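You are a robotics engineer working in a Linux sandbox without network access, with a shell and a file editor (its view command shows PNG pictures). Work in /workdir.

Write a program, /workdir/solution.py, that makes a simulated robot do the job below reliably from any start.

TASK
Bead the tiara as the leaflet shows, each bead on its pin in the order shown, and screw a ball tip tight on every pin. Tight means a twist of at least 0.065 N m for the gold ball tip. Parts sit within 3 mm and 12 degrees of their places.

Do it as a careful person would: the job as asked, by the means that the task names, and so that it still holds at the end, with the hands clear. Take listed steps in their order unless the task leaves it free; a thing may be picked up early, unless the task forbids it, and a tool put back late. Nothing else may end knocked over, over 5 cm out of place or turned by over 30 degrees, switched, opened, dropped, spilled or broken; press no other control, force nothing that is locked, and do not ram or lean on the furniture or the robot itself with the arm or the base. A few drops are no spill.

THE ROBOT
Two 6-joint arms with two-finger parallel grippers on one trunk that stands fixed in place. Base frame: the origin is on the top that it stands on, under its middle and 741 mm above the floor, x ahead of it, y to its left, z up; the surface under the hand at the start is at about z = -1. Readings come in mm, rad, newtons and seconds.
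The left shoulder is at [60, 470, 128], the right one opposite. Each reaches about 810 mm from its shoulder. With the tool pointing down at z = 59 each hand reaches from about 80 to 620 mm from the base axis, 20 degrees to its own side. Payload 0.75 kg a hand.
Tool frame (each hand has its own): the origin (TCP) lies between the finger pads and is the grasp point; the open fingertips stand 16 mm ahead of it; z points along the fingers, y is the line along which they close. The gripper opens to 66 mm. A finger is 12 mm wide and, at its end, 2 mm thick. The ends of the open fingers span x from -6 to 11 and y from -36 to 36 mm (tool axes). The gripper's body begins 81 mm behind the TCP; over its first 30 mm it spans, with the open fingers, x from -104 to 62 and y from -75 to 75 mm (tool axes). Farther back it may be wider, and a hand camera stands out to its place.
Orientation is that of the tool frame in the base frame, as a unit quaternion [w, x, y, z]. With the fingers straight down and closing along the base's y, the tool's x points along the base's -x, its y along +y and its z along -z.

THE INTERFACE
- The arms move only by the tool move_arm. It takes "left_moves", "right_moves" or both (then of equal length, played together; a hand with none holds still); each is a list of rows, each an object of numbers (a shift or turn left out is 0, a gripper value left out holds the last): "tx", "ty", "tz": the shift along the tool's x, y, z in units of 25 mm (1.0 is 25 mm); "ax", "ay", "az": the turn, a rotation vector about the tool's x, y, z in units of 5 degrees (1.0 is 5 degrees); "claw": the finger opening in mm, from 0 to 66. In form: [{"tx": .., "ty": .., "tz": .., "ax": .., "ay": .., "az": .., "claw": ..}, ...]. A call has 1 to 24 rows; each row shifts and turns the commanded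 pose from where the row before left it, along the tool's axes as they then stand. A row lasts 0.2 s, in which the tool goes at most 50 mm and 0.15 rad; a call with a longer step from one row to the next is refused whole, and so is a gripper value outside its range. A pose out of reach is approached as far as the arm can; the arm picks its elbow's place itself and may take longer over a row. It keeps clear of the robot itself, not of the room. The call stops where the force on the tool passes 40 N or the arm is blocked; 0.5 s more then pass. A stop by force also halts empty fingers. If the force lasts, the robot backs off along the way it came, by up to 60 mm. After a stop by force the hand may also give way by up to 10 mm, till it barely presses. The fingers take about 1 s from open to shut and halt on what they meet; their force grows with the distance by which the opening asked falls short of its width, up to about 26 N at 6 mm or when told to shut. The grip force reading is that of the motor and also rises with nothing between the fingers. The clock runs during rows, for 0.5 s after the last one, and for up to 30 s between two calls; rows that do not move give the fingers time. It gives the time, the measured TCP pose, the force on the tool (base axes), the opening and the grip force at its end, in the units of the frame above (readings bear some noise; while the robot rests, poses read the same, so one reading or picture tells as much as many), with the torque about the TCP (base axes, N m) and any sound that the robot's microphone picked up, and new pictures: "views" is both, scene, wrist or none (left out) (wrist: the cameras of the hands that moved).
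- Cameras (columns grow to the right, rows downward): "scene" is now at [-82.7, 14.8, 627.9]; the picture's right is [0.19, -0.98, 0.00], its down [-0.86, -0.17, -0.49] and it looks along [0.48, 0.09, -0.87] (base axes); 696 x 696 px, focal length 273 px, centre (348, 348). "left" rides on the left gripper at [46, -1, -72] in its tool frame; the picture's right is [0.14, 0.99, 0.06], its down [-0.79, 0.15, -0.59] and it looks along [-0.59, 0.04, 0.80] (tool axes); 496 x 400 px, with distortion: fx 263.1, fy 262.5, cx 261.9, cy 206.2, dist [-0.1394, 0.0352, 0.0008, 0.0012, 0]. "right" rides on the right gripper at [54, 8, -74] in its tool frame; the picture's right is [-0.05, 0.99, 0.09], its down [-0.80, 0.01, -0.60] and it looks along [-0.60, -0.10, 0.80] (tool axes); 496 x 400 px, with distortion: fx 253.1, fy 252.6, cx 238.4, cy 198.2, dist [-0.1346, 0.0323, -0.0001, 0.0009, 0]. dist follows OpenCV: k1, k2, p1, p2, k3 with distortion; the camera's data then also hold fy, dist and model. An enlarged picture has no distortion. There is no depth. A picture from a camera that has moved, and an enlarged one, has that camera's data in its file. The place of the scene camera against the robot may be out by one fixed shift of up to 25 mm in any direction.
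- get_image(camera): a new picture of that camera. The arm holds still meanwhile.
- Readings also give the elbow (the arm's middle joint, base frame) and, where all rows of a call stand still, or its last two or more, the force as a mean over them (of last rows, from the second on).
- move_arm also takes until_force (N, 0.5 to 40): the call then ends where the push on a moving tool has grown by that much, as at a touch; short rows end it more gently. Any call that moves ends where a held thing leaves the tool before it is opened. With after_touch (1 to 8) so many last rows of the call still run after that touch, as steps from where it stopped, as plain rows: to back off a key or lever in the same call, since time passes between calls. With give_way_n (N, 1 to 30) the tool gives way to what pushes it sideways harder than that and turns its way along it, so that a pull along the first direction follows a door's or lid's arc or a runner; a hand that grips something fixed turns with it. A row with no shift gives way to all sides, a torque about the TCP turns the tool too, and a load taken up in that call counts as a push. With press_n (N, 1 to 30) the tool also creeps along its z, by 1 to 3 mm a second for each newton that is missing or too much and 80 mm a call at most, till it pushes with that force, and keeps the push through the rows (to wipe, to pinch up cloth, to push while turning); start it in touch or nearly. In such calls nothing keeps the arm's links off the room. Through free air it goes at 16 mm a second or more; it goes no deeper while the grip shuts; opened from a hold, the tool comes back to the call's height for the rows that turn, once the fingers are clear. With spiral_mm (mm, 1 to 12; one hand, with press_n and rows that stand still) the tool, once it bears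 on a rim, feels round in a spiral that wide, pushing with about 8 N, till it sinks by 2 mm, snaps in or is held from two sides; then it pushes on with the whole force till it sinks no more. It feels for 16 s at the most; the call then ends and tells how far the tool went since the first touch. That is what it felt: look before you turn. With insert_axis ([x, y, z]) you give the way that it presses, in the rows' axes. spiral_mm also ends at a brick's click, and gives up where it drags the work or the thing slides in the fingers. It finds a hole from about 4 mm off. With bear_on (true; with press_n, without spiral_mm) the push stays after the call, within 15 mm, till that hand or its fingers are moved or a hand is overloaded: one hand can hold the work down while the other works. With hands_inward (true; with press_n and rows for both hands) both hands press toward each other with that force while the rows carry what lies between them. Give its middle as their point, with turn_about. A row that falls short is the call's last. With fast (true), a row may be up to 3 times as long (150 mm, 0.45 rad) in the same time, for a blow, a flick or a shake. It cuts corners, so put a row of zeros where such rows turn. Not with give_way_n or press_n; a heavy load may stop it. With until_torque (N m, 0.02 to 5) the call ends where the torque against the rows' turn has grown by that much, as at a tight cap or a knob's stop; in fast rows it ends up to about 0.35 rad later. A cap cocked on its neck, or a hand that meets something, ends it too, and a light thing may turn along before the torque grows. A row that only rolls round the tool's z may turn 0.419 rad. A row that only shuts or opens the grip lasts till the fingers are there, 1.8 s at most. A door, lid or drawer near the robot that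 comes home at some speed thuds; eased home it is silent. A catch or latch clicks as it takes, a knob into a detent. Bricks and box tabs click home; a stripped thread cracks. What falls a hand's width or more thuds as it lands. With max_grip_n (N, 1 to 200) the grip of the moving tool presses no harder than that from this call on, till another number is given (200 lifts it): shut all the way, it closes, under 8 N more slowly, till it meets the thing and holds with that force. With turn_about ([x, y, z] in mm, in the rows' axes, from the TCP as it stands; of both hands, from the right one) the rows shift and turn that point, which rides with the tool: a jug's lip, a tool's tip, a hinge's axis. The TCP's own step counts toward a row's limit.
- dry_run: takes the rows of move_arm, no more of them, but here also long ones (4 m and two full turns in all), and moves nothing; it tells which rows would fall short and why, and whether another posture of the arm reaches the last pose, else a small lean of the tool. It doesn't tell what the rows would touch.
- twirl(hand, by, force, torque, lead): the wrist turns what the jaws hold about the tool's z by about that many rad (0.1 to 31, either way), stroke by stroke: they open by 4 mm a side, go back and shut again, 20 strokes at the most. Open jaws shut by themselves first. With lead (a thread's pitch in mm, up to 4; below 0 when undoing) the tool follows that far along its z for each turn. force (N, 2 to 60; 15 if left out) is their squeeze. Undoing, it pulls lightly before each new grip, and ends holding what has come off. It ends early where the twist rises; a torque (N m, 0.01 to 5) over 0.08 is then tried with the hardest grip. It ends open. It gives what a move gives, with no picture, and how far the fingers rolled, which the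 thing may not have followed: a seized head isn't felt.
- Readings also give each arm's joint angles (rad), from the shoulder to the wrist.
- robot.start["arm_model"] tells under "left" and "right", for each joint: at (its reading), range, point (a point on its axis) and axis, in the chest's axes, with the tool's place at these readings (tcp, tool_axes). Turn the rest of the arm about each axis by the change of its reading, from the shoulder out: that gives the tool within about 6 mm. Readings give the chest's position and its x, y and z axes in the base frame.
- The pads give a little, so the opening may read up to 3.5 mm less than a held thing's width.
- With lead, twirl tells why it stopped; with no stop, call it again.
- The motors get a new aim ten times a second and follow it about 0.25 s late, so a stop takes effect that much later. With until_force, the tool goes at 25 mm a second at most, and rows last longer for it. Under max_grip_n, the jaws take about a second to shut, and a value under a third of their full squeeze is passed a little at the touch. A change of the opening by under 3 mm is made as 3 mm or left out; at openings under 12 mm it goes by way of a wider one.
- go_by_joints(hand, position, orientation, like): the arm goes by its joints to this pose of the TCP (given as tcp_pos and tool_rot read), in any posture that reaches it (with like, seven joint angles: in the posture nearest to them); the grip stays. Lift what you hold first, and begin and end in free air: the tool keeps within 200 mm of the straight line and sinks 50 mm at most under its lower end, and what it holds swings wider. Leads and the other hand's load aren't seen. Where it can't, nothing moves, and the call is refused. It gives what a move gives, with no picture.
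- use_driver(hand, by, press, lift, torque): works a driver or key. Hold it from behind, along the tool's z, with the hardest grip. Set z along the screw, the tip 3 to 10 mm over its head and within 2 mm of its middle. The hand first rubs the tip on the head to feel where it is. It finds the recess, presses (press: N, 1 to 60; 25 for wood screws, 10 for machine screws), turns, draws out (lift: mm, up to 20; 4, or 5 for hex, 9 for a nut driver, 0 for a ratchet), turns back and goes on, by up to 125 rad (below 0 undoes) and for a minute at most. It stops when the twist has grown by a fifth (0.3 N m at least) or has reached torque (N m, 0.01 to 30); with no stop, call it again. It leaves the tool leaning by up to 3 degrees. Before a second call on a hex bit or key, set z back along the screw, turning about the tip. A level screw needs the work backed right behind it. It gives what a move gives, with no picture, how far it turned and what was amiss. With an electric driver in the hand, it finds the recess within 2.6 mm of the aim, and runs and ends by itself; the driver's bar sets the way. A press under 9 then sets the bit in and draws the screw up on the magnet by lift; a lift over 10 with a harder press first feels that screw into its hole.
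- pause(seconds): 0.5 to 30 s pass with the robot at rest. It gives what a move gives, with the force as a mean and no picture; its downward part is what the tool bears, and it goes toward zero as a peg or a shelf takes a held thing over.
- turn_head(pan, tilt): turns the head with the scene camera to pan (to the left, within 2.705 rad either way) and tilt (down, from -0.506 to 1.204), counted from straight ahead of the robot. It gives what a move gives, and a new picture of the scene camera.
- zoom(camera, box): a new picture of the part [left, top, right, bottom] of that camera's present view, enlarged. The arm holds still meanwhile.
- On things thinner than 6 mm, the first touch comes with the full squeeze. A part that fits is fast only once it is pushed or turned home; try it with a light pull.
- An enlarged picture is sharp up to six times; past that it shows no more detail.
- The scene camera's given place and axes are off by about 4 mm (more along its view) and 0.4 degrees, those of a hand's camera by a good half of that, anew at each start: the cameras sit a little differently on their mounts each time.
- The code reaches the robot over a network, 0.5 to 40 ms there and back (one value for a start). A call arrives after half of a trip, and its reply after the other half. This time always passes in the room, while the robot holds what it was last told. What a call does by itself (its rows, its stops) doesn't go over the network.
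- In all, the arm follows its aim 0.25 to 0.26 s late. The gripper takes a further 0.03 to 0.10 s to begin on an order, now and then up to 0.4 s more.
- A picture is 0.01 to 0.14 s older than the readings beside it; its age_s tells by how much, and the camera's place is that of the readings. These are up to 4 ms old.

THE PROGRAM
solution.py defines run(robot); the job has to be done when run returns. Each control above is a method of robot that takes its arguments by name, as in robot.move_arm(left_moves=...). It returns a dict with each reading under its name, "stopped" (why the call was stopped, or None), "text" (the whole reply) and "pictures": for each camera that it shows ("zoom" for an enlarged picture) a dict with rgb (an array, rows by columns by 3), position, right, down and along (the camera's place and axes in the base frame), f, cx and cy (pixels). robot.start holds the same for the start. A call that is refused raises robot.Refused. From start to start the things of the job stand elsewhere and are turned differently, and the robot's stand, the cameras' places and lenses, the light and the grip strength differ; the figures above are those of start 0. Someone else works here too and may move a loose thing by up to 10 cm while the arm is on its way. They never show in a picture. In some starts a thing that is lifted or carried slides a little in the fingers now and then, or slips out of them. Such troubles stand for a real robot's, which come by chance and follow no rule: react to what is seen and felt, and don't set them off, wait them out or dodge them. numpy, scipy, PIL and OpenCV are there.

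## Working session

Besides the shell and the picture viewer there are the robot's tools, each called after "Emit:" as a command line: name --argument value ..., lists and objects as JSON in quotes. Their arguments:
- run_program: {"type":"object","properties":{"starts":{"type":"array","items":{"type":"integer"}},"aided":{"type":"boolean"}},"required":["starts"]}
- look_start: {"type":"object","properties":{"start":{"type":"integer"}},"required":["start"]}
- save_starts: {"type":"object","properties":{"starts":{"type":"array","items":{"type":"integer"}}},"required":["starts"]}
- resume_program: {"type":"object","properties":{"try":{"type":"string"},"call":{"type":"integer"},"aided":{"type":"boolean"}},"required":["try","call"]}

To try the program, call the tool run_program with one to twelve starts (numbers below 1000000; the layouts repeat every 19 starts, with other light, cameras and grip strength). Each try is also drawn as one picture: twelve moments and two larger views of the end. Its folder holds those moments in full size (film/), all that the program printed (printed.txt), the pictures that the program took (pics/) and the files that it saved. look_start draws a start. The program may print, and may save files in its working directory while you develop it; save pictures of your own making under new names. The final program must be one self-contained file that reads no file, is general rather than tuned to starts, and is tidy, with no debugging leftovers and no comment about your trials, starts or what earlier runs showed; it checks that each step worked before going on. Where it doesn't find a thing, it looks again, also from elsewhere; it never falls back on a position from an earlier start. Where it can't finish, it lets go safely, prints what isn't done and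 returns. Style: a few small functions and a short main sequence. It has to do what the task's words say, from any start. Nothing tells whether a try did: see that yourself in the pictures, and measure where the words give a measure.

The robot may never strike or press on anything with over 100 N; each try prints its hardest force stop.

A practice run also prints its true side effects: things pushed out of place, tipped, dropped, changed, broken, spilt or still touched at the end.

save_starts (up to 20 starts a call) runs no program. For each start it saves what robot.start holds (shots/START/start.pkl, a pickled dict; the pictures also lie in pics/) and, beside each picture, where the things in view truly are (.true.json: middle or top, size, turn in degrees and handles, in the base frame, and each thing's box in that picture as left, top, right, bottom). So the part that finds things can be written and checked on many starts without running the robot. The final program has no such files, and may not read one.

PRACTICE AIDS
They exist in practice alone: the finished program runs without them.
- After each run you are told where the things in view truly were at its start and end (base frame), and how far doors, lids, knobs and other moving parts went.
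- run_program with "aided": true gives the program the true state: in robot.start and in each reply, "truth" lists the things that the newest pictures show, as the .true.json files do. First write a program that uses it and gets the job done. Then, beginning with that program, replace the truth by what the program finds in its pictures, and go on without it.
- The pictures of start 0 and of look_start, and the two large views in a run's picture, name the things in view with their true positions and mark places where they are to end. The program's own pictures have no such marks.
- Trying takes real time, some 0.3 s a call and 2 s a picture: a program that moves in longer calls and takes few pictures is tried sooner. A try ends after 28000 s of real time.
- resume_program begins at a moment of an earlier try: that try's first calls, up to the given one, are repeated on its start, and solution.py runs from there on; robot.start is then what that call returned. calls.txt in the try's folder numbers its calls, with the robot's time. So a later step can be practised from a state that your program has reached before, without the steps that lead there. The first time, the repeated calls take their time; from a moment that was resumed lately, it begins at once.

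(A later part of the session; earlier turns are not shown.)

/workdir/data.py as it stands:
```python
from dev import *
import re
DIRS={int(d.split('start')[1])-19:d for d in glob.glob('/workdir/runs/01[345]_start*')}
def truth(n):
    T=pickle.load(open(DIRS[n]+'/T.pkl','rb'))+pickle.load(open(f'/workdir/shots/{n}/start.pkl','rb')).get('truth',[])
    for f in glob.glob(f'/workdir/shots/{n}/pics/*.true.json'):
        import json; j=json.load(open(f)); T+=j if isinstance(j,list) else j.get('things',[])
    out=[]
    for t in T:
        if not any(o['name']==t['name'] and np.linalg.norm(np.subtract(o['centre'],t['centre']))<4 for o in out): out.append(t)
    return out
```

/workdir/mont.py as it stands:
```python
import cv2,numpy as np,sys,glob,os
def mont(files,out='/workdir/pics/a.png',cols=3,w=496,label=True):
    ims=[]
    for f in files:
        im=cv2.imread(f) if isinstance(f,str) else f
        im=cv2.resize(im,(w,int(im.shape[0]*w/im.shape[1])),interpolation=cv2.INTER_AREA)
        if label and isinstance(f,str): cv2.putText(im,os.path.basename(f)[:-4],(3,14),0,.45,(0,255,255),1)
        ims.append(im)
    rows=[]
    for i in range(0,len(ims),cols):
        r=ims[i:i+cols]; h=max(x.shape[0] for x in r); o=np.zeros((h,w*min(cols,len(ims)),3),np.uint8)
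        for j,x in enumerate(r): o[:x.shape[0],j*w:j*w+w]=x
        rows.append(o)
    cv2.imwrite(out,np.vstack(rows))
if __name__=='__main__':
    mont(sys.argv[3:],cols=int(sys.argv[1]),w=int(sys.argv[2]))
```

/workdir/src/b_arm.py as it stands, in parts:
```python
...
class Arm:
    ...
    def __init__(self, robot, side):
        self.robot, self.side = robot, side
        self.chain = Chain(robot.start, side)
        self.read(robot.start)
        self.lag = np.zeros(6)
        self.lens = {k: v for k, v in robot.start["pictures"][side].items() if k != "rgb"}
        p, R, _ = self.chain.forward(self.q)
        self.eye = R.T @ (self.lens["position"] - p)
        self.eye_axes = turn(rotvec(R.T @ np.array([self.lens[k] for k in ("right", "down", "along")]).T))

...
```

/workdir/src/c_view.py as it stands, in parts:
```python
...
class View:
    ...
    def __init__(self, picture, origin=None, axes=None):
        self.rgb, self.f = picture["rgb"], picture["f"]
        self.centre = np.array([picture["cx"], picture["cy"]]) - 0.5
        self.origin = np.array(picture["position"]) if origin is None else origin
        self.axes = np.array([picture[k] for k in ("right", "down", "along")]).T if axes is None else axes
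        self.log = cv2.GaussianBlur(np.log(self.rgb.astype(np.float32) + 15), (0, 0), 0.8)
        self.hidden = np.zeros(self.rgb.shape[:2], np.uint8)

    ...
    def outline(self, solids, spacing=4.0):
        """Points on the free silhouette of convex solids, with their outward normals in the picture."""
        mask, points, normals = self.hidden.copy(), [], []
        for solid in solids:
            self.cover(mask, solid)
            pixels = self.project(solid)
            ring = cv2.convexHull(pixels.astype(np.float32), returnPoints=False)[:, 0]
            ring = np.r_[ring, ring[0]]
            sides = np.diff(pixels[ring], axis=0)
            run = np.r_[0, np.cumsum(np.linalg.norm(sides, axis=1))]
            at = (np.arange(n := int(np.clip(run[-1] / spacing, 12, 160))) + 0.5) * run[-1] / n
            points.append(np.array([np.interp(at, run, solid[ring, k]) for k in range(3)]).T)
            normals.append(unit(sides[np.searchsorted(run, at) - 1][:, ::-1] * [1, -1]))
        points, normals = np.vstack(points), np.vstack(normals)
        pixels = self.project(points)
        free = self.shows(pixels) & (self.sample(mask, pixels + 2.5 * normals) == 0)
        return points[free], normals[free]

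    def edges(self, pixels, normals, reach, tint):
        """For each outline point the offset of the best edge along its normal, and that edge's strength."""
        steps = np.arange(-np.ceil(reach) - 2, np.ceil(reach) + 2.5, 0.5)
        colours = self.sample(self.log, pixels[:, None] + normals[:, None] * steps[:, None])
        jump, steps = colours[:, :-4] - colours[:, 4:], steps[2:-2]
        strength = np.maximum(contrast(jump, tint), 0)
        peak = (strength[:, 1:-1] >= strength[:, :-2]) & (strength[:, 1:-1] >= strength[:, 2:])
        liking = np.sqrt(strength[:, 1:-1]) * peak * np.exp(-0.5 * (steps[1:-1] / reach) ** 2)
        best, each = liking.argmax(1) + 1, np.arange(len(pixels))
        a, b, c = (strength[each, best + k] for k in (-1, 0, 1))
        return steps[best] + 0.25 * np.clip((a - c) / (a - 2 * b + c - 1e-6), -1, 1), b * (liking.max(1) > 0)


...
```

View /workdir/pics/a.png

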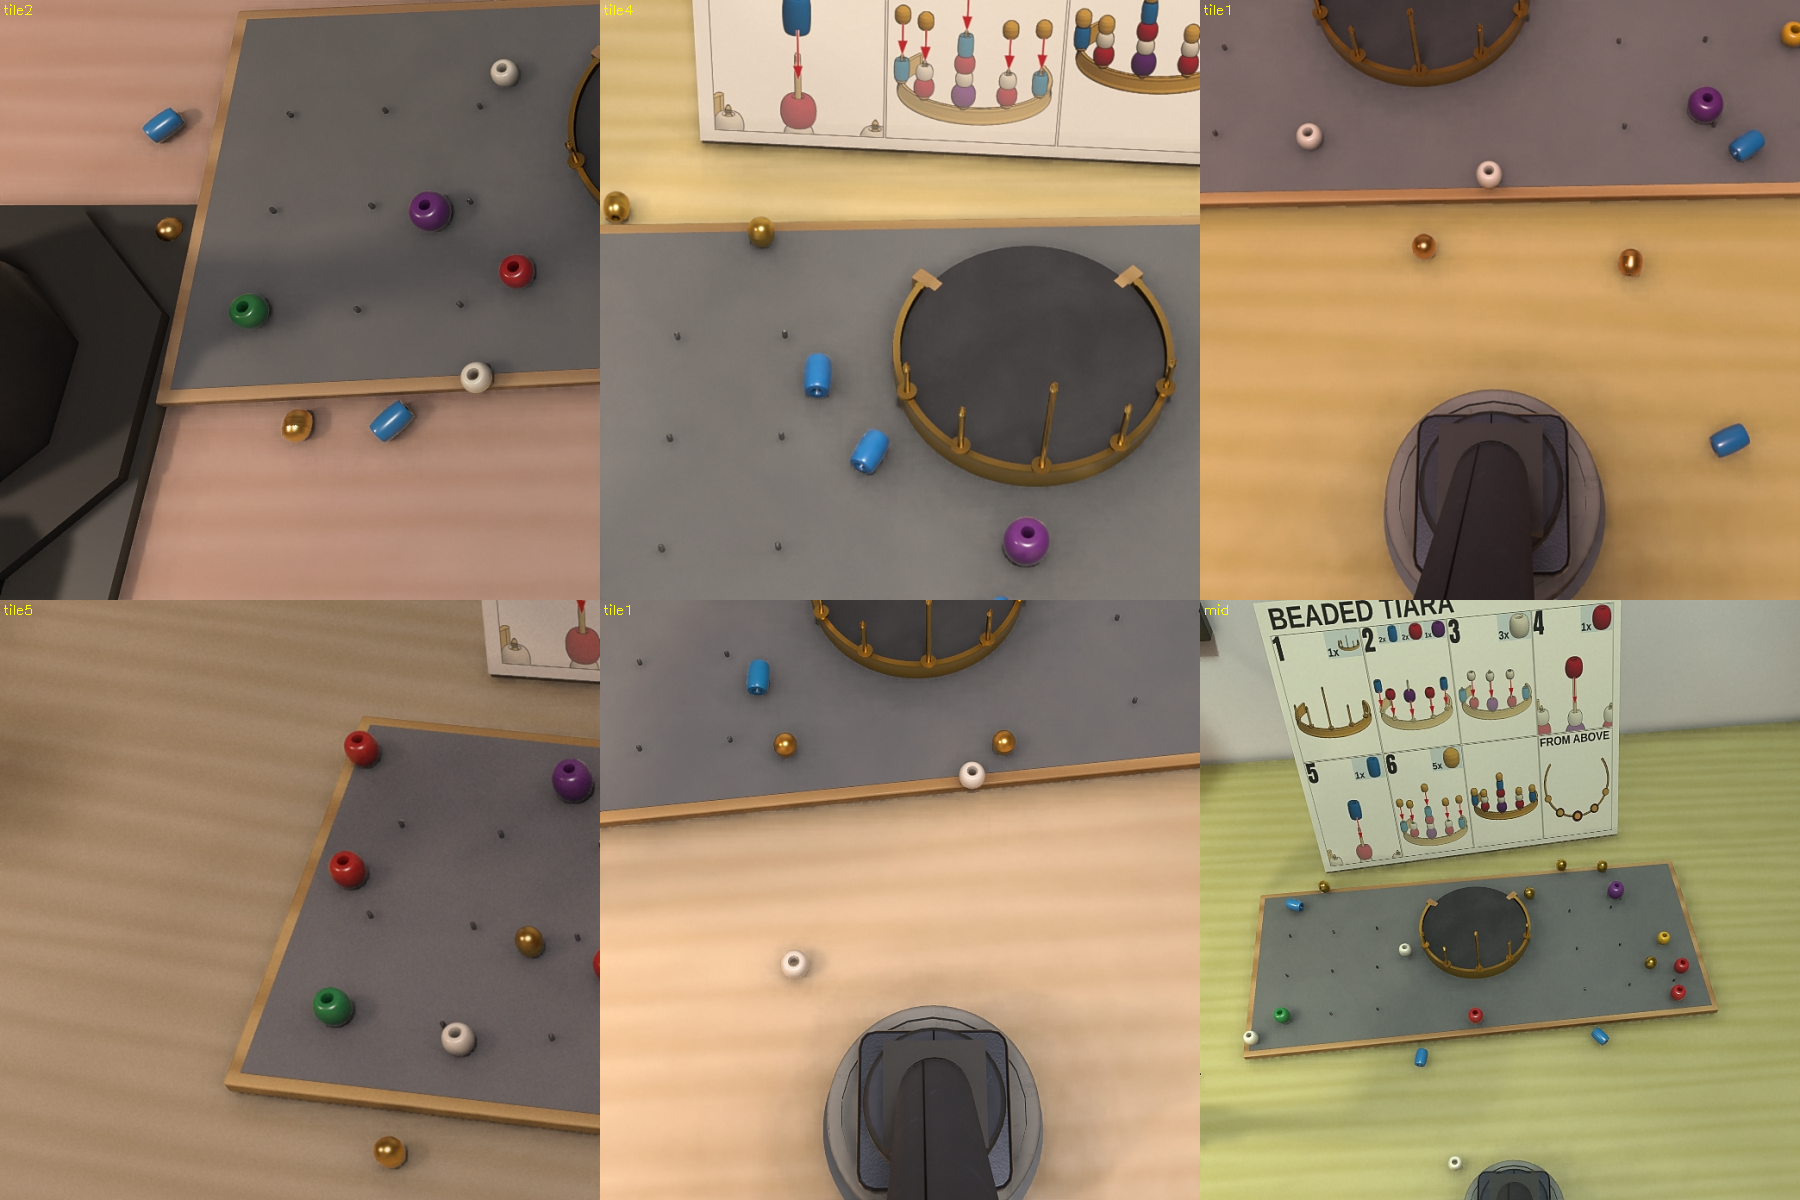

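```bash
cd /workdir && mkdir -p old && cp -r src old/src1 && cat > src/a_geom.py <<'EOF'
"""Bead the tiara as its leaflet shows and screw a ball tip tight on every pin."""
from itertools import product

import cv2
import numpy as np
from scipy.optimize import least_squares
from scipy.spatial.transform import Rotation

UP = np.array([0.0, 0.0, 1.0])


class Setback(Exception):
    """A step did not work out."""


# ---------------------------------------------------------------- geometry (mm, rad)

def turn(vector):
    return cv2.Rodrigues(np.asarray(vector, float))[0]


def rotvec(R):
    return Rotation.from_matrix(R).as_rotvec()


def length(v):
    return np.linalg.norm(v, axis=-1)


def unit(v):
    return np.asarray(v, float) / (length(v)[..., None] + 1e-12)


def level(degrees):
    """Horizontal direction at an angle from x."""
    return np.array([np.cos(np.radians(degrees)), np.sin(np.radians(degrees)), 0.0])


def standing(axis):
    """Axes whose z is the given direction."""
    z = unit(axis)
    x = unit(np.cross([0, 1, 0] if abs(z[1]) < 0.8 else [1, 0, 0], z))
    return np.array([x, np.cross(z, x), z]).T


def pointing_down(yaw, tilt=0.0):
    """Tool axes, fingers down (degrees); a tilt above 0 lifts the camera's side."""
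    return turn(UP * np.radians(yaw)) @ np.diag([-1.0, 1.0, -1.0]) @ turn([0, np.radians(tilt), 0])


def lathe(profile, sides=32):
    """Corners of a solid of revolution about z, from its (radius, height) pairs."""
    a = np.arange(sides) * 2 * np.pi / sides
    return np.vstack([np.c_[r * np.cos(a), r * np.sin(a), np.full(sides, z)] for r, z in profile])


def block(*spans, spacing=1e3):
    """Points that fill a box."""
    return np.array(list(product(*[np.linspace(a, b, 2 + int(abs(b - a) / spacing)) for a, b in spans])))


class Pose:
    """Place and axes of a rigid thing."""

    def __init__(self, p, R=np.eye(3)):
        self.p, self.R = np.array(p, float), R

    def __call__(self, points):
        return np.asarray(points, float) @ self.R.T + self.p

    def __mul__(self, other):
        return Pose(self(other.p), self.R @ other.R)

    def inverse(self):
        return Pose(-self.R.T @ self.p, self.R.T)

    def moved(self, shift, twist=(0, 0, 0)):
        return Pose(self.p + shift, turn(twist) @ self.R)

    @property
    def axis(self):
        return self.R[:, 2]
EOF
cat > src/b_view.py <<'EOF'


# ---------------------------------------------------------------- pictures

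def contrast(jump, tint):
    """How well a jump in log colour suits an edge; tint weighs red, green, blue and any change."""
    return jump @ np.array(tint[:3], np.float32) + tint[3] * length(jump)


def camera_of(picture):
    return Pose(picture["position"], turn(rotvec(np.array([picture[k] for k in ("right", "down", "along")]).T)))


def enlarge(robot, name, lens, camera, point, radius):
    """A view of what lies within a radius of a point, from a camera with the given lens and pose."""
    x, y, depth = camera.inverse()(point)
    at, (k1, k2) = np.array([x, y]) / depth, lens.get("dist", (0, 0))[:2]
    size, spread = np.array(lens["rgb"].shape[1::-1]), min(at @ at, 2.0)
    half = size / 2 / np.clip(size[1] / 2 * depth / (lens["f"] * radius), 1.02, 6)
    middle = np.clip(at * (1 + k1 * spread + k2 * spread ** 2) * lens["f"] + [lens["cx"], lens["cy"]], half, size - half)
    return View(robot.zoom(camera=name, box=np.r_[middle - half, middle + half].tolist())["pictures"]["zoom"], camera)


class View:
    """A picture without distortion, and the pose of its camera."""

    def __init__(self, picture, camera):
        self.camera, self.f, self.centre = camera, picture["f"], np.array([picture["cx"], picture["cy"]]) - 0.5
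        self.log = cv2.GaussianBlur(np.log(picture["rgb"].astype(np.float32) + 15), (0, 0), 0.8)
        self.hidden = np.zeros(self.log.shape[:2], np.uint8)

    def project(self, points):
        c = (points - self.camera.p) @ self.camera.R
        return c[..., :2] / np.maximum(c[..., 2:], 1.0) * self.f + self.centre

    def at_height(self, pixel, z):
        ray = self.camera.R @ np.r_[(pixel - self.centre) / self.f, 1.0]
        return self.camera.p + ray * (z - self.camera.p[2]) / min(ray[2], -1e-3)

    def px_per_mm(self, point):
        return self.f / max((point - self.camera.p) @ self.camera.axis, 1.0)

    def sample(self, image, pixels):
        flat = pixels.astype(np.float32).reshape(len(pixels), -1, 2)
        out = cv2.remap(image, flat[..., 0], flat[..., 1], cv2.INTER_LINEAR, borderMode=cv2.BORDER_REPLICATE)
        return out.reshape(pixels.shape[:-1] + image.shape[2:])

    def shows(self, pixels, margin=2):
        return ((pixels > margin) & (pixels < np.array(self.hidden.shape[::-1]) - 1 - margin)).all(-1)

    def cover(self, mask, solid):
        hull = cv2.convexHull(np.clip(self.project(solid), -9000, 9000).astype(np.float32))
        cv2.fillConvexPoly(mask, np.round(hull * 8).astype(np.int32), 255, shift=3)

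    def hide(self, solids):
        """Mark convex solids as blocking the sight."""
        mask = np.zeros_like(self.hidden)
        for solid in solids:
            self.cover(mask, solid)
        self.hidden |= cv2.dilate(mask, np.ones((5, 5), np.uint8))

    def outline(self, solids, covers=()):
        """Points on the free silhouette of convex solids, with their outward normals in the picture."""
        mask, points, normals = self.hidden.copy(), [], []
        for solid in [*solids, *covers]:
            self.cover(mask, solid)
        for solid in solids:
            pixels = self.project(solid)
            ring = cv2.convexHull(pixels.astype(np.float32), returnPoints=False)[:, 0]
            ring = np.r_[ring, ring[0]]
            sides = np.diff(pixels[ring], axis=0)
            run = np.r_[0, np.cumsum(length(sides))]
            count = int(np.clip(run[-1] / 4, 12, 160))
            at = (np.arange(count) + 0.5) * run[-1] / count
            points.append(np.array([np.interp(at, run, solid[ring, k]) for k in range(3)]).T)
            normals.append(unit(sides[np.searchsorted(run, at) - 1][:, ::-1] * [1, -1]))
        points, normals = np.vstack(points), np.vstack(normals)
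        pixels = self.project(points)
        free = self.shows(pixels) & (self.sample(mask, pixels + 2.5 * normals) == 0)
        return points[free], normals[free]

    def edges(self, pixels, normals, reach, tint):
        """For each outline point the offset of the best edge along its normal, and that edge's strength."""
        steps = np.arange(-np.ceil(reach) - 2, np.ceil(reach) + 2.5, 0.5)
        colours = self.sample(self.log, pixels[:, None] + normals[:, None] * steps[:, None])
        strength, steps = np.maximum(contrast(colours[:, :-4] - colours[:, 4:], tint), 0), steps[2:-2]
        peak = (strength[:, 1:-1] >= strength[:, :-2]) & (strength[:, 1:-1] >= strength[:, 2:])
        liking = np.sqrt(strength[:, 1:-1]) * peak * np.exp(-0.5 * (steps[1:-1] / reach) ** 2)
        best, each = liking.argmax(1) + 1, np.arange(len(pixels))
        a, b, c = (strength[each, best + k] for k in (-1, 0, 1))
        return steps[best] + 0.25 * np.clip((a - c) / (a - 2 * b + c - 1e-6), -1, 1), b * (liking.max(1) > 0)

    def fit(self, thing, pose, reaches, doubt):
        """Move a thing's pose till its outline lies on edges; also tells the share of it that does.

        reaches are search widths in px; doubt is how far the pose may be out along and about x, y and z.
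        """
        total, stiffness, share = np.zeros(6), np.diag(1 / np.square(doubt)), 0.0
        for reach in reaches:
            points, normals = thing.outline(self, pose)
            if len(points) < 10:
                return pose, 0.0
            miss, strength = self.edges(self.project(points), normals, reach, thing.tint)
            c = self.camera.inverse()(points)
            slope = np.c_[normals, -(normals * c[:, :2]).sum(1) / c[:, 2]] * (self.f / c[:, 2:]) @ self.camera.R.T
            J, step = np.c_[slope, np.cross(points - pose.p, slope)], np.zeros(6)
            trust = strength ** 2 / (strength ** 2 + 0.05 ** 2)
            for width in (reach, reach / 2, reach / 3):
                weight = trust / (1 + ((miss - J @ step) / width) ** 2) ** 2 / (2 + reach) ** 2
                step = np.linalg.solve(J.T @ (J * weight[:, None]) + stiffness, J.T @ (weight * miss) - stiffness @ total)
            pose, total = pose.moved(step[:3], step[3:]), total + step
            share = np.mean(trust * np.exp(-0.5 * ((miss - J @ step) / 0.9) ** 2))
        return pose, share

    def align(self, thing, pose, reach, plane=np.eye(3)[:2]):
        """Shift a thing's pose in a plane, by up to reach mm, to where its outline matches best."""
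        points, normals = thing.outline(self, pose)
        if len(points) < 10:
            return pose
        scale, thin = self.px_per_mm(pose.p), slice(None, None, len(points) // 200 + 1)
        stride = max(1.0, reach * scale / 35)
        smooth, span = cv2.GaussianBlur(self.log, (0, 0), 0.6 * stride), np.arange(-reach, reach, stride / scale)
        shifts = np.array(list(product(span, span))) @ plane
        at, across = self.project(points[thin, None] + shifts), normals[thin, None] * stride
        jump = self.sample(smooth, at - across) - self.sample(smooth, at + across)
        return pose.moved(shifts[(np.tanh(contrast(jump, thing.tint) / 0.25) * self.shows(at)).sum(0).argmax()])
EOF
rm src/c_view.py; mv src/b_arm.py old/b_arm_old.py
cat > src/c_things.py <<'EOF'


# ---------------------------------------------------------------- shapes of the things

GOLD = (0.6, 0.3, -0.9, 0.15)


def barrel(height, *radii):
    """Profile of a bead, from its radii between the middle and an end."""
    half = list(zip(radii, np.array([0, 0.4, 0.7, 0.9, 1]) * height / 2))
    return half + [(r, -z) for r, z in half[1:]]


# Profile about the middle, and edge tint, of each kind of part.
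KINDS = {
    "purple bead": (barrel(19.1, 11, 10.6, 9.4, 7.8, 6.7), (0.2, -0.7, 0.5, 0.25)),
    "red bead": (barrel(16.1, 9, 8.6, 7.6, 6.3, 5.3), (0.7, -0.5, -0.2, 0.25)),
    "white bead": (barrel(13.1, 7.65, 7.35, 6.7, 5.6, 4.5), (0.0, 0.05, 0.25, 0.35)),
    "blue bead": (barrel(19.2, 7, 6.9, 6.55, 6.1, 5.45), (-0.7, 0.1, 0.6, 0.2)),
    "ball tip": ([(4.5, -7.7), (6.3, -5.2), (7, -2.8), (7, 1.8), (6.3, 4.4), (4.1, 6.8), (1.5, 7.7)], GOLD),
}


class Kind:
    """Shape of a bead or of a ball tip at the size of the kit."""

    def __init__(self, name, size):
        profile, self.tint = KINDS[name]
        self.name, self.is_bead, self.solid = name, name.endswith("bead"), lathe(profile) * size
        self.radius, self.height = self.solid[:, 0].max(), np.ptp(self.solid[:, 2])
        self.mouth = lathe([(3.2 * size, 0)], 24)

    def outline(self, view, pose):
        """The silhouette, and the rim of a bead's hole where that faces the camera."""
        points, normals = view.outline([pose(self.solid)])
        facing = unit(view.camera.p - pose.p) @ pose.axis
        if not self.is_bead or abs(facing) < 0.4:
            return points, normals
        rim, outward = view.outline([pose(self.mouth + UP * np.sign(facing) * self.height / 2)])
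        return np.vstack([points, rim]), np.vstack([normals, -outward])


class Pin:
    """A pin of the tiara and the kinds that are on it, from the band up."""

    def __init__(self, name, angle, top):
        self.name, self.foot, self.top, self.stack = name, -68 * level(-angle) + UP * 18.5, top, []


class Tiara:
    """The band with its pins, held round a disc in the middle of the board."""

    tint = GOLD

    def __init__(self):
        self.size, self.pose = 1.0, Pose([290, 15, 5])
        self.pins = [Pin(*pin) for pin in (("left outer", 68.1, 42.2), ("left inner", 33.9, 52.6), ("centre", 0, 91.5),
                                           ("right inner", -33.9, 52.6), ("right outer", -68.1, 42.2))]

    def point(self, pin):
        """The top end of a pin, in the tiara's axes."""
        return np.r_[pin.foot[:2], pin.top] * self.size

    def seat(self, pin, kind, place):
        """The middle of a part that is the given place up a pin, in the tiara's axes."""
        return pin.foot * self.size + UP * (sum(below.height for below in pin.stack[:place]) + kind.height / 2)

    def outline(self, view, pose):
        eye, solids = pose.inverse()(view.camera.p) / self.size, []
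        for pin in self.pins:
            rise = pin.top - pin.foot[2]
            solids += [lathe([(4.7, 0), (4.7, -3.8)], 20) + pin.foot, lathe([(1.55, 0), (1.55, rise - 2), (0.7, rise)], 12) + pin.foot]
        for angle in range(-120, 120, 8):
            wall = [(70.2, 0)] if eye @ -level(angle + 4) > 70 else []
            solids.append(np.array([-r * level(a) + UP * z for a in (angle, angle + 8) for r, z in [(65.8, 14.6), (70.2, 14.6)] + wall]))
        worn = [pose(kind.solid * 1.1 + self.seat(pin, kind, i)) for pin in self.pins for i, kind in enumerate(pin.stack)]
        return view.outline([pose(solid * self.size) for solid in solids], worn)


class Leaflet:
    """The leaning card behind the board; its pose is that of the middle of its foot."""

    tint = (0.0, 0.1, 0.4, 0.3)
    half_width, height, lean = 210, 265, 0.42

    def outline(self, view, pose):
        corners = block((0, 0), (-self.half_width, self.half_width), (0, self.height))
        return view.outline([pose(corners + np.outer(corners[:, 2], [self.lean, 0, 0]))])


class Fingers:
    """The two fingers at an opening, in the tool's axes."""

    tint = (-0.33, -0.33, -0.33, 0.1)
    END = np.array([[8.2, 0, 15], [8.2, 1.7, 15], [-1.6, 0, 15], [-1.6, 1.7, 15]])
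    ROOT = np.array([[15.4, 3, -20], [15.4, 16.5, -20], [-13.5, 3.1, -20], [-13.5, 16.5, -20]])

    def __init__(self, opening):
        self.opening = opening

    def both(self, points):
        return [(points + [0, self.opening / 2, 0]) * [1, side, 1] for side in (1, -1)]

    def cut(self, z):
        return self.END + (self.ROOT - self.END) * (15 - z) / 35

    def solids(self):
        return self.both(np.vstack([self.END, self.cut(-55)])) + self.both(block((-24, 32), (5, 45), (-36, -55)))

    def outline(self, view, pose):
        points, normals = view.outline([pose(solid) for solid in self.both(np.vstack([self.END, self.ROOT]))])
        near_end = pose.inverse()(points)[:, 2] > -12
        return points[near_end], normals[near_end]
EOF
python3 - <<'EOF'
s=open('/workdir/old/b_arm_old.py').read()
open('/workdir/src/d_arm.py','w').write('''

# ---------------------------------------------------------------- the arms

SIX = [0, 1, 3, 4, 5, 6]


class Chain:
    """Kinematics of one arm whose joints read short by the given offsets."""

    def __init__(self, start, side, offsets=0.0):
        model, chest = start["arm_model"][side], UP * start["chest position"][2]
        self.at, self.limits = np.array(model["at"])[SIX] - offsets, np.array(model["range"])[SIX]
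        self.points, self.axes = np.array(model["point"])[SIX] + chest, unit(np.array(model["axis"])[SIX])
        self.tool = Pose(model["tcp"] + chest, turn(rotvec(np.array(model["tool_axes"]).T)))
        self.shoulder = self.points[1]

    def forward(self, q):
        """The tool's pose and its Jacobian."""
        R, shift, axes, points = np.eye(3), np.zeros(3), [], []
        for axis, point, angle in zip(self.axes, self.points, q - self.at):
            axes.append(R @ axis)
            points.append(R @ point + shift)
            R = R @ turn(axis * angle)
            shift = points[-1] - R @ point
        tool, axes = Pose(shift, R) * self.tool, np.array(axes)
        return tool, np.vstack([np.cross(axes, tool.p - np.array(points)).T, axes.T])

    def pose(self, q):
        return self.forward(q)[0]

    def inverse(self, goal):
        """Joint angles for a pose of the tool, or None where it lies out of easy reach."""
        wrist, home = goal.p - goal.axis * length(self.tool.p - self.points[4]) - self.shoulder, self.points[4] - self.shoulder
        if not 200 < length(wrist) < 592:
            return None
        swing = (np.arctan2(wrist[1], wrist[0]) - np.arctan2(home[1], home[0])) * self.axes[0, 2]
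        q = np.array([self.at[0] + swing, 0.2, 1.4, 0.0, 1.5, 0.0])
        between = self.pose(q).R.T @ goal.R
        q[5] = np.arctan2(between[1, 0] - between[0, 1], between[0, 0] + between[1, 1]) * np.sign(self.axes[5] @ self.tool.axis)
        for _ in range(25):
            tool, J = self.forward(q)
            step = np.linalg.solve(J, np.r_[goal.p - tool.p, rotvec(goal.R @ tool.R.T)])
            q += step * min(1, 0.4 / (abs(step).max() + 1e-12))
            if abs(step).max() < 1e-4:
                q[5] = (q[5] + np.pi) % (2 * np.pi) - np.pi
                inside = (q > self.limits[:, 0] + 0.07).all() and (q < self.limits[:, 1] - 0.07).all()
                return q if inside and q[4] > 0.4 and abs(q[3]) < 1.6 else None
        return None


class Arm:
    """One arm with its hand and camera; it moves along joint paths and allows for the joints' friction."""

    def __init__(self, robot, side):
        self.robot, self.side, self.lens = robot, side, robot.start["pictures"][side]
        self.nominal = self.chain = Chain(robot.start, side)
        self.read(robot.start)
        self.lag, self.eye = np.zeros(6), self.tool.inverse() * camera_of(self.lens)
        self.kind = self.held = None

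    @property
    def tool(self):
        return self.chain.pose(self.q)

    def read(self, reply):
        """Take the joint angles that agree best with all readings of a reply."""
        q = np.array(reply[self.side + "_joint angles"])[SIX]
        tool, J = self.nominal.forward(q)
        axes = Rotation.from_quat(np.roll(reply[self.side + "_tool_rot"], -1)).as_matrix()
        weight = 1 / np.repeat([0.15, 0.001], 3)
        miss = np.r_[reply[self.side + "_tcp_pos"] - tool.p, rotvec(axes @ tool.R.T)] * weight
        self.q = q + np.linalg.lstsq(np.vstack([J * weight[:, None], np.eye(6) / 0.0006]), np.r_[miss, np.zeros(6)], rcond=None)[0]
        self.opening, self.reply = reply[self.side + "_gripper_width"], reply

    def slack(self, q):
        """By how much the command has to lead each joint: its sag and its friction."""
        reach = length((self.nominal.pose(q).p - self.nominal.shoulder)[:2])
        return np.array([0, 15 - 0.062 * reach, 0, 0, 0, 0]) / 1e3, np.array([1.2, 2.5 + 0.023 * reach, 6.5, 3.5, 2.5, 2]) / 1e3

    def rows(self, a, b, speed):
        """Rows of move_arm that take the command from joint angles a to b."""
        for count in range(1, 200):
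            poses = [self.nominal.pose(q) for q in np.linspace(a, b, count + 1)]
            steps = [before.inverse() * after for before, after in zip(poses, poses[1:])]
            steps = np.array([np.r_[step.p / 25, np.degrees(rotvec(step.R)) / 5] for step in steps])
            if length(steps[:, :3]).max() * 25 < speed * 0.2 and length(steps[:, 3:]).max() < 1.6:
                break
        return [dict(zip(("tx", "ty", "tz", "ax", "ay", "az"), step.tolist())) for step in steps]

    def play(self, rows, **options):
        for i in range(0, len(rows), 24):
            self.read(self.robot.move_arm(**{self.side + "_moves": rows[i:i + 24]}, **options))
            if self.reply["stopped"]:
                self.lag = np.zeros(6)
                raise Setback(f"the {self.side} arm was stopped: {self.reply['stopped']}")

    def follow(self, path, speed=200, opening=None, touching=False):
        """Move through a list of joint angles; the fingers go to the given opening meanwhile."""
        before = last = self.q
        aim, lag, rows = self.q + self.lag, self.lag, []
        for goal in path:
            sag, friction = self.slack(goal)
            way = np.where(abs(goal - last) > 8e-4, np.sign(goal - last), 0)
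            lag = np.where(way != 0, sag + way * friction, lag)
            if speed < 100:
                rows, aim = rows + self.rows(aim, last + lag, 200), last + lag
            rows += self.rows(aim, goal + lag, speed)
            aim, before, last = goal + lag, last, goal
        if opening is not None:
            rows[0]["claw"] = float(opening)
        self.play(rows + [{}])
        self.lag = aim - self.q
        if not touching:
            self.lag = np.where((self.q - before) * way > 0.003, lag, np.clip(self.lag, sag - friction, sag + friction))

    def glide(self, goal, speed=50, **options):
        """Move the tool straight to a pose nearby."""
        now = self.tool
        twist, count = rotvec(goal.R @ now.R.T), 1 + int(length(goal.p - now.p) / 40)
        path = [self.chain.inverse(now.moved((goal.p - now.p) * t, twist * t)) for t in np.arange(1, count + 1) / count]
        if any(q is None or abs(q[5] - self.q[5]) > np.pi for q in path):
            raise Setback(f"a pose is out of the {self.side} arm's reach")
        self.follow(path, speed, **options)

    def grip(self, opening, **options):
        self.play([{"claw": float(opening)}, {}], **options)

    def look(self, point, radius):
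        """A view of what lies round a point, with the fingers marked as hiding."""
        view = enlarge(self.robot, self.side, self.lens, self.tool * self.eye, point, radius)
        view.hide(self.tool(solid) for solid in Fingers(self.opening).solids())
        return view
''')
EOF
cat > dev.py <<'EOF'
import glob,os,sys,pickle,time
for f in sorted(glob.glob('/workdir/src/*.py')): exec(compile(open(f).read(),f,'exec'))
np.set_printoptions(precision=2, suppress=True, linewidth=160)
from mont import mont
def load(n):
    p=pickle.load(open(n+'.pkl','rb')); p['rgb']=cv2.imread(n+'.png')[:,:,::-1].copy(); return p
def lv(n):
    p=load(n); v=View(p,Pose(*p['cam']) if 'cam' in p else camera_of(p)); v.pic=p; return v
class FakeRobot:
    def __init__(s,path): s.start=pickle.load(open(path,'rb'))
def draw(view,thing=None,pose=None,reach=3,k=2,crop=None,gamma=1,im=None):
    if im is None:
        im=cv2.resize(np.clip(np.exp(view.log)-15,0,255)[:,:,::-1],None,fx=k,fy=k,interpolation=cv2.INTER_CUBIC)
        im=(255*(np.clip(im,0,255)/255.)**gamma).astype(np.uint8).copy()
    if thing is None: return im
    pts,nrm=thing.outline(view,pose); u=view.project(pts)
    if len(u):
        m,s=view.edges(u,nrm,reach,thing.tint)
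        for p,a,b in zip(u,m,s): cv2.circle(im,tuple(int(round(x*16)) for x in (p+.5)*k-.5),16,(0,255,0) if abs(a)<1 and b>.05 else (255,0,255),-1,cv2.LINE_AA,4)
    if crop is not None and len(u):
        c=((u.max(0)+u.min(0))/2*k); h=(u.max(0)-u.min(0)).max()*k*crop/2
        im=cv2.getRectSubPix(im,(int(2*h),int(2*h)),(float(c[0]),float(c[1])))
    return im
EOF
cat > t2.py <<'EOF'
exec(open('/workdir/data.py').read())
ims=[]
for n in range(19):
    v=lv(DIRS[n]+'/mid'); T=Tiara(); t0=time.time()
    P=v.align(T,T.pose,160)
    P,sh=max((v.fit(T,v.align(T,P.moved(0,UP*a),12),[4,4,3,2,2],[20,20,15,.005,.005,.05]) for a in(-.1,0,.1)),key=lambda f:f[1])
    L=Leaflet(); P0=P*Pose([170,0,-11])
    Q,s2=max((v.fit(L,v.align(L,P0.moved(0,UP*a),90),[8,6,4,3,2],[30,30,10,.005,.05,.1]) for a in(-.12,-.06,0,.06,.12)),key=lambda f:f[1])
    tt=[t for t in truth(n) if 'band' in t['name']]
    print(n,P.p,np.degrees(rotvec(P.R))[2].round(1),round(sh,2),tt and (tt[0]['centre'],tt[0]['yaw']+90),'leaf',(P.inverse()*Q).p,np.degrees(rotvec(Q.R)),round(s2,2),round(time.time()-t0,1))
    ims.append(draw(v,L,Q,im=draw(v,T,P))[:900,100:1300])
mont(ims[:6],cols=3,w=600)
EOF
python3 t2.py
```

```text
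0 [375.7   47.29  24.01] 6.2 0.79 ([342.0, 43.0, 56.0], 6.0) leaf [153.01  -9.2  -11.42] [ 0.21  1.56 10.38] 0.52 0.5
1 [319.83 101.78 -22.8 ] 5.8 0.78 ([300.0, 101.0, 45.0], 6.0) leaf [171.88 -12.73  -8.26] [0.13 1.63 8.47] 0.48 0.6
2 [235.99  -8.98   9.39] -6.4 0.83 ([230.0, -10.0, 57.0], -6.0) leaf [168.45 -34.71 -12.71] [-0.06  1.22 -7.  ] 0.39 0.6
3 [282.1  -36.15  12.37] -6.0 0.39 ([247.0, -22.0, 59.0], -3.0) leaf [159.15  10.11  -8.76] [0.02 1.6  1.78] 0.42 0.6
4 [345.42   9.36  19.54] -6.9 0.81 ([343.0, 25.0, 51.0], -7.0) leaf [175.34  15.84 -10.14] [ 0.02  0.35 -5.07] 0.42 0.6
5 [326.35  52.04  30.91] 6.4 0.75 [] leaf [148.63 -14.02 -10.81] [-0.08 -0.42 12.  ] 0.58 0.6
6 [317.72 -12.    27.92] -0.5 0.81 ([325.0, -11.0, 52.0], 0.0) leaf [141.69  -8.95  -5.11] [0.   0.55 4.12] 0.55 0.7
7 [232.9   34.74  -0.95] -1.9 0.36 [] leaf [136.86 -13.31 -12.8 ] [-0.01  0.1   3.75] 0.44 0.6
8 [319.82  38.42   0.73] -0.6 0.85 ([305.0, 33.0, 54.0], 0.0) leaf [156.37   5.86 -10.03] [-0.07  0.63 -5.04] 0.41 0.6
9 [300.19 -67.4   12.81] -2.3 0.85 ([278.0, -67.0, 52.0], -3.0) leaf [101.69  -7.93 -10.14] [-0.05  1.03 -2.77] 0.41 0.6
10 [330.08   0.73 -21.76] 5.7 0.75 ([304.0, 4.0, 44.0], 6.0) leaf [233.76 -13.6   -9.91] [0.03 0.44 5.51] 0.43 0.6
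11 [284.62  21.17   0.79] 1.9 0.83 ([266.0, 9.0, 52.0], 2.0) leaf [155.54   3.21 -12.43] [ 0.02  0.37 -4.11] 0.47 0.6
12 [324.17  61.35 -22.11] 0.7 0.76 ([285.0, 45.0, 46.0], 1.0) leaf [242.3  -32.85 -13.89] [ 0.01  0.46 -2.76] 0.48 0.6
13 [213.05  89.4    4.37] 3.4 0.86 [] leaf [129.79 -25.33 -15.86] [-0.04 -0.31  2.27] 0.44 0.7
14 [300.98 -57.96  24.8 ] 0.9 0.79 ([299.0, -67.0, 50.0], 1.0) leaf [139.28 -33.15  -2.36] [-0.06  0.85 -3.6 ] 0.6 0.7
15 [332.71  16.98  23.07] 4.1 0.78 ([320.0, 20.0, 50.0], 4.0) leaf [173.95  -5.96 -17.56] [0.06 1.69 4.77] 0.42 0.6
16 [349.66 -46.25  -7.8 ] -0.1 0.82 ([305.0, -33.0, 53.0], 0.0) leaf [155.66  -7.04  -8.93] [ 0.01  1.57 -0.86] 0.48 0.6
17 [338.24 -38.48   6.99] -0.0 0.35 ([318.0, -32.0, 57.0], -5.0) leaf [156.99 -20.94 -13.33] [ -0.05   0.88 -10.  ] 0.41 0.6
18 [256.87  48.4  -17.39] 0.8 0.79 [] leaf [227.64 -42.99 -12.52] [ 0.   -0.08  3.42] 0.42 0.6
```

View /workdir/pics/a.png

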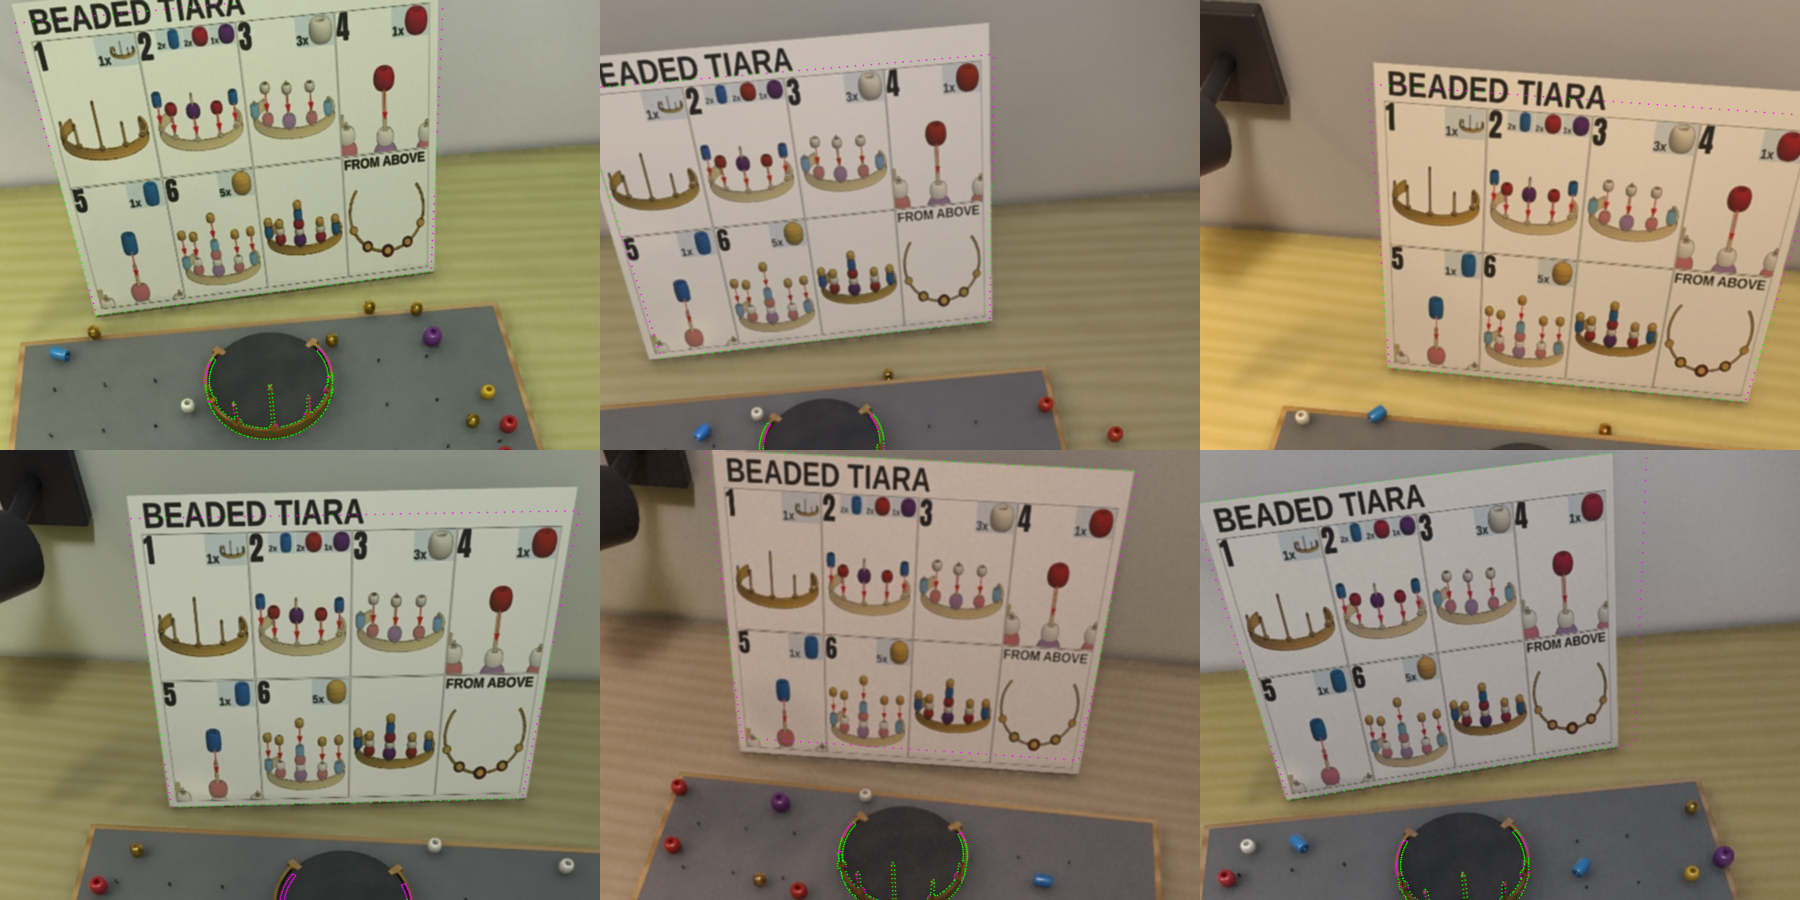

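```bash
cd /workdir && cat >> data.py <<'EOF'
def find_tiara(v,T):
    found=[]
    for rise in(-45,0,45):
        P=v.align(T,Pose([290,15,5+rise]),170)
        found+=[v.fit(T,v.align(T,P.moved(0,UP*a),12),[4,4,3,2,2],[20,20,20,.005,.005,.05]) for a in(-.1,0,.1)]
    return max(found,key=lambda f:f[1])
SIZE={}
def setup(n):
    """views with the camera corrected by the truth"""
    f=f'/workdir/pics/setup{n}.pkl'; T=Tiara(); tr=truth(n)
    if not os.path.exists(f):
        v=lv(DIRS[n]+'/mid'); tt=[t for t in tr if 'band' in t['name']]
        T.size=tt[0]['size'][0]/141 if tt else {5:1.03,7:.955,13:.98,18:.95}[n]
        P,sh=find_tiara(v,T); shift=np.zeros(3)
        if tt: shift=np.array(tt[0]['centre'],float)+P.R[:,0]*8.5*T.size-UP*46*T.size-P.p
        else: shift=UP*({5:7,7:1,13:3,18:3}[n]-P.p[2])
        pickle.dump((T.size,P.p+shift,P.R,shift,sh),open(f,'wb'))
    T.size,p,R,shift,sh=pickle.load(open(f,'rb')); T.pose=Pose(p,R)
    V={k:lv(DIRS[n]+'/'+k) for k in['mid']+[f'tile{i}' for i in range(6)]}
    for v in V.values(): v.camera=v.camera.moved(shift)
    return T,V,tr,shift,sh
EOF
cat > t2.py <<'EOF'
exec(open('/workdir/data.py').read())
S=[setup(n) for n in range(19)]
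for n,s in enumerate(S): print(n,round(s[0].size,3),s[3],round(s[4],2),end=' | ')
for h,lean in[(265,.36),(265,.42),(265,.3),(275,.36),(270,.25)]:
    out=[];ims=[]
    for n,(T,V,tr,_,_) in enumerate(S):
        v=V['mid']; L=Leaflet(); L.height,L.lean=h,lean; P0=T.pose*Pose([180,-15,-11])
        Q,s2=max((v.fit(L,v.align(L,P0.moved(0,UP*a),90),[12,8,6,4,3,2],[30,30,10,.005,.05,.1]) for a in(-.12,-.06,0,.06,.12)),key=lambda f:f[1])
        out.append([s2,np.degrees(rotvec(Q.R))[1],Q.p[2]-T.pose.p[2]]); ims.append(draw(v,L,Q,im=draw(v,T,T.pose))[:900,100:1300])
    print(h,lean,np.mean(out,0),np.std(out,0))
    if lean==.36 and h==265: mont(ims[:6],cols=3,w=600)
EOF
python3 t2.py
```

```text
0 1.007 [-20.75  -2.81 -22.04] 0.82 | 1 0.95 [ 5.51  4.22 -2.69] 0.86 | 2 1.0 [ 2.55 -1.97  1.37] 0.83 | 3 1.043 [-24.6   10.42  -9.57] 0.83 | 4 1.021 [-0.66 14.48 -6.61] 0.84 | 5 1.03 [ -0.    -0.   -12.29] 0.84 | 6 1.028 [  8.71   1.12 -13.95] 0.87 | 7 0.955 [ 0.    0.   11.67] 0.84 | 8 0.986 [-1.52 -5.07  0.65] 0.86 | 9 1.021 [-20.6    1.37   3.13] 0.85 | 10 0.943 [ 1.62  4.19 -7.22] 0.82 | 11 0.972 [ -1.05 -11.36  -8.74] 0.83 | 12 0.929 [ -6.99 -12.76 -11.42] 0.83 | 13 0.98 [ -0.    -0.   -12.54] 0.86 | 14 1.05 [-9.09 -6.54  0.62] 0.84 | 15 1.021 [-11.37   3.34  -9.94] 0.81 | 16 0.957 [-20.6   11.61  -5.6 ] 0.84 | 17 1.071 [-8.02 11.16 -7.34] 0.81 | 18 0.95 [-0.   -0.   -6.17] 0.85 | 265 0.36 [  0.43   0.3  -12.41] [0.03 0.69 3.32]
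265 0.42 [  0.44   0.8  -12.11] [0.04 0.72 3.47]
265 0.3 [  0.46   0.14 -11.49] [0.05 0.47 1.77]
275 0.36 [  0.41   0.39 -10.66] [0.06 0.45 3.56]
270 0.25 [  0.45   0.1  -11.63] [0.05 0.58 2.14]
```

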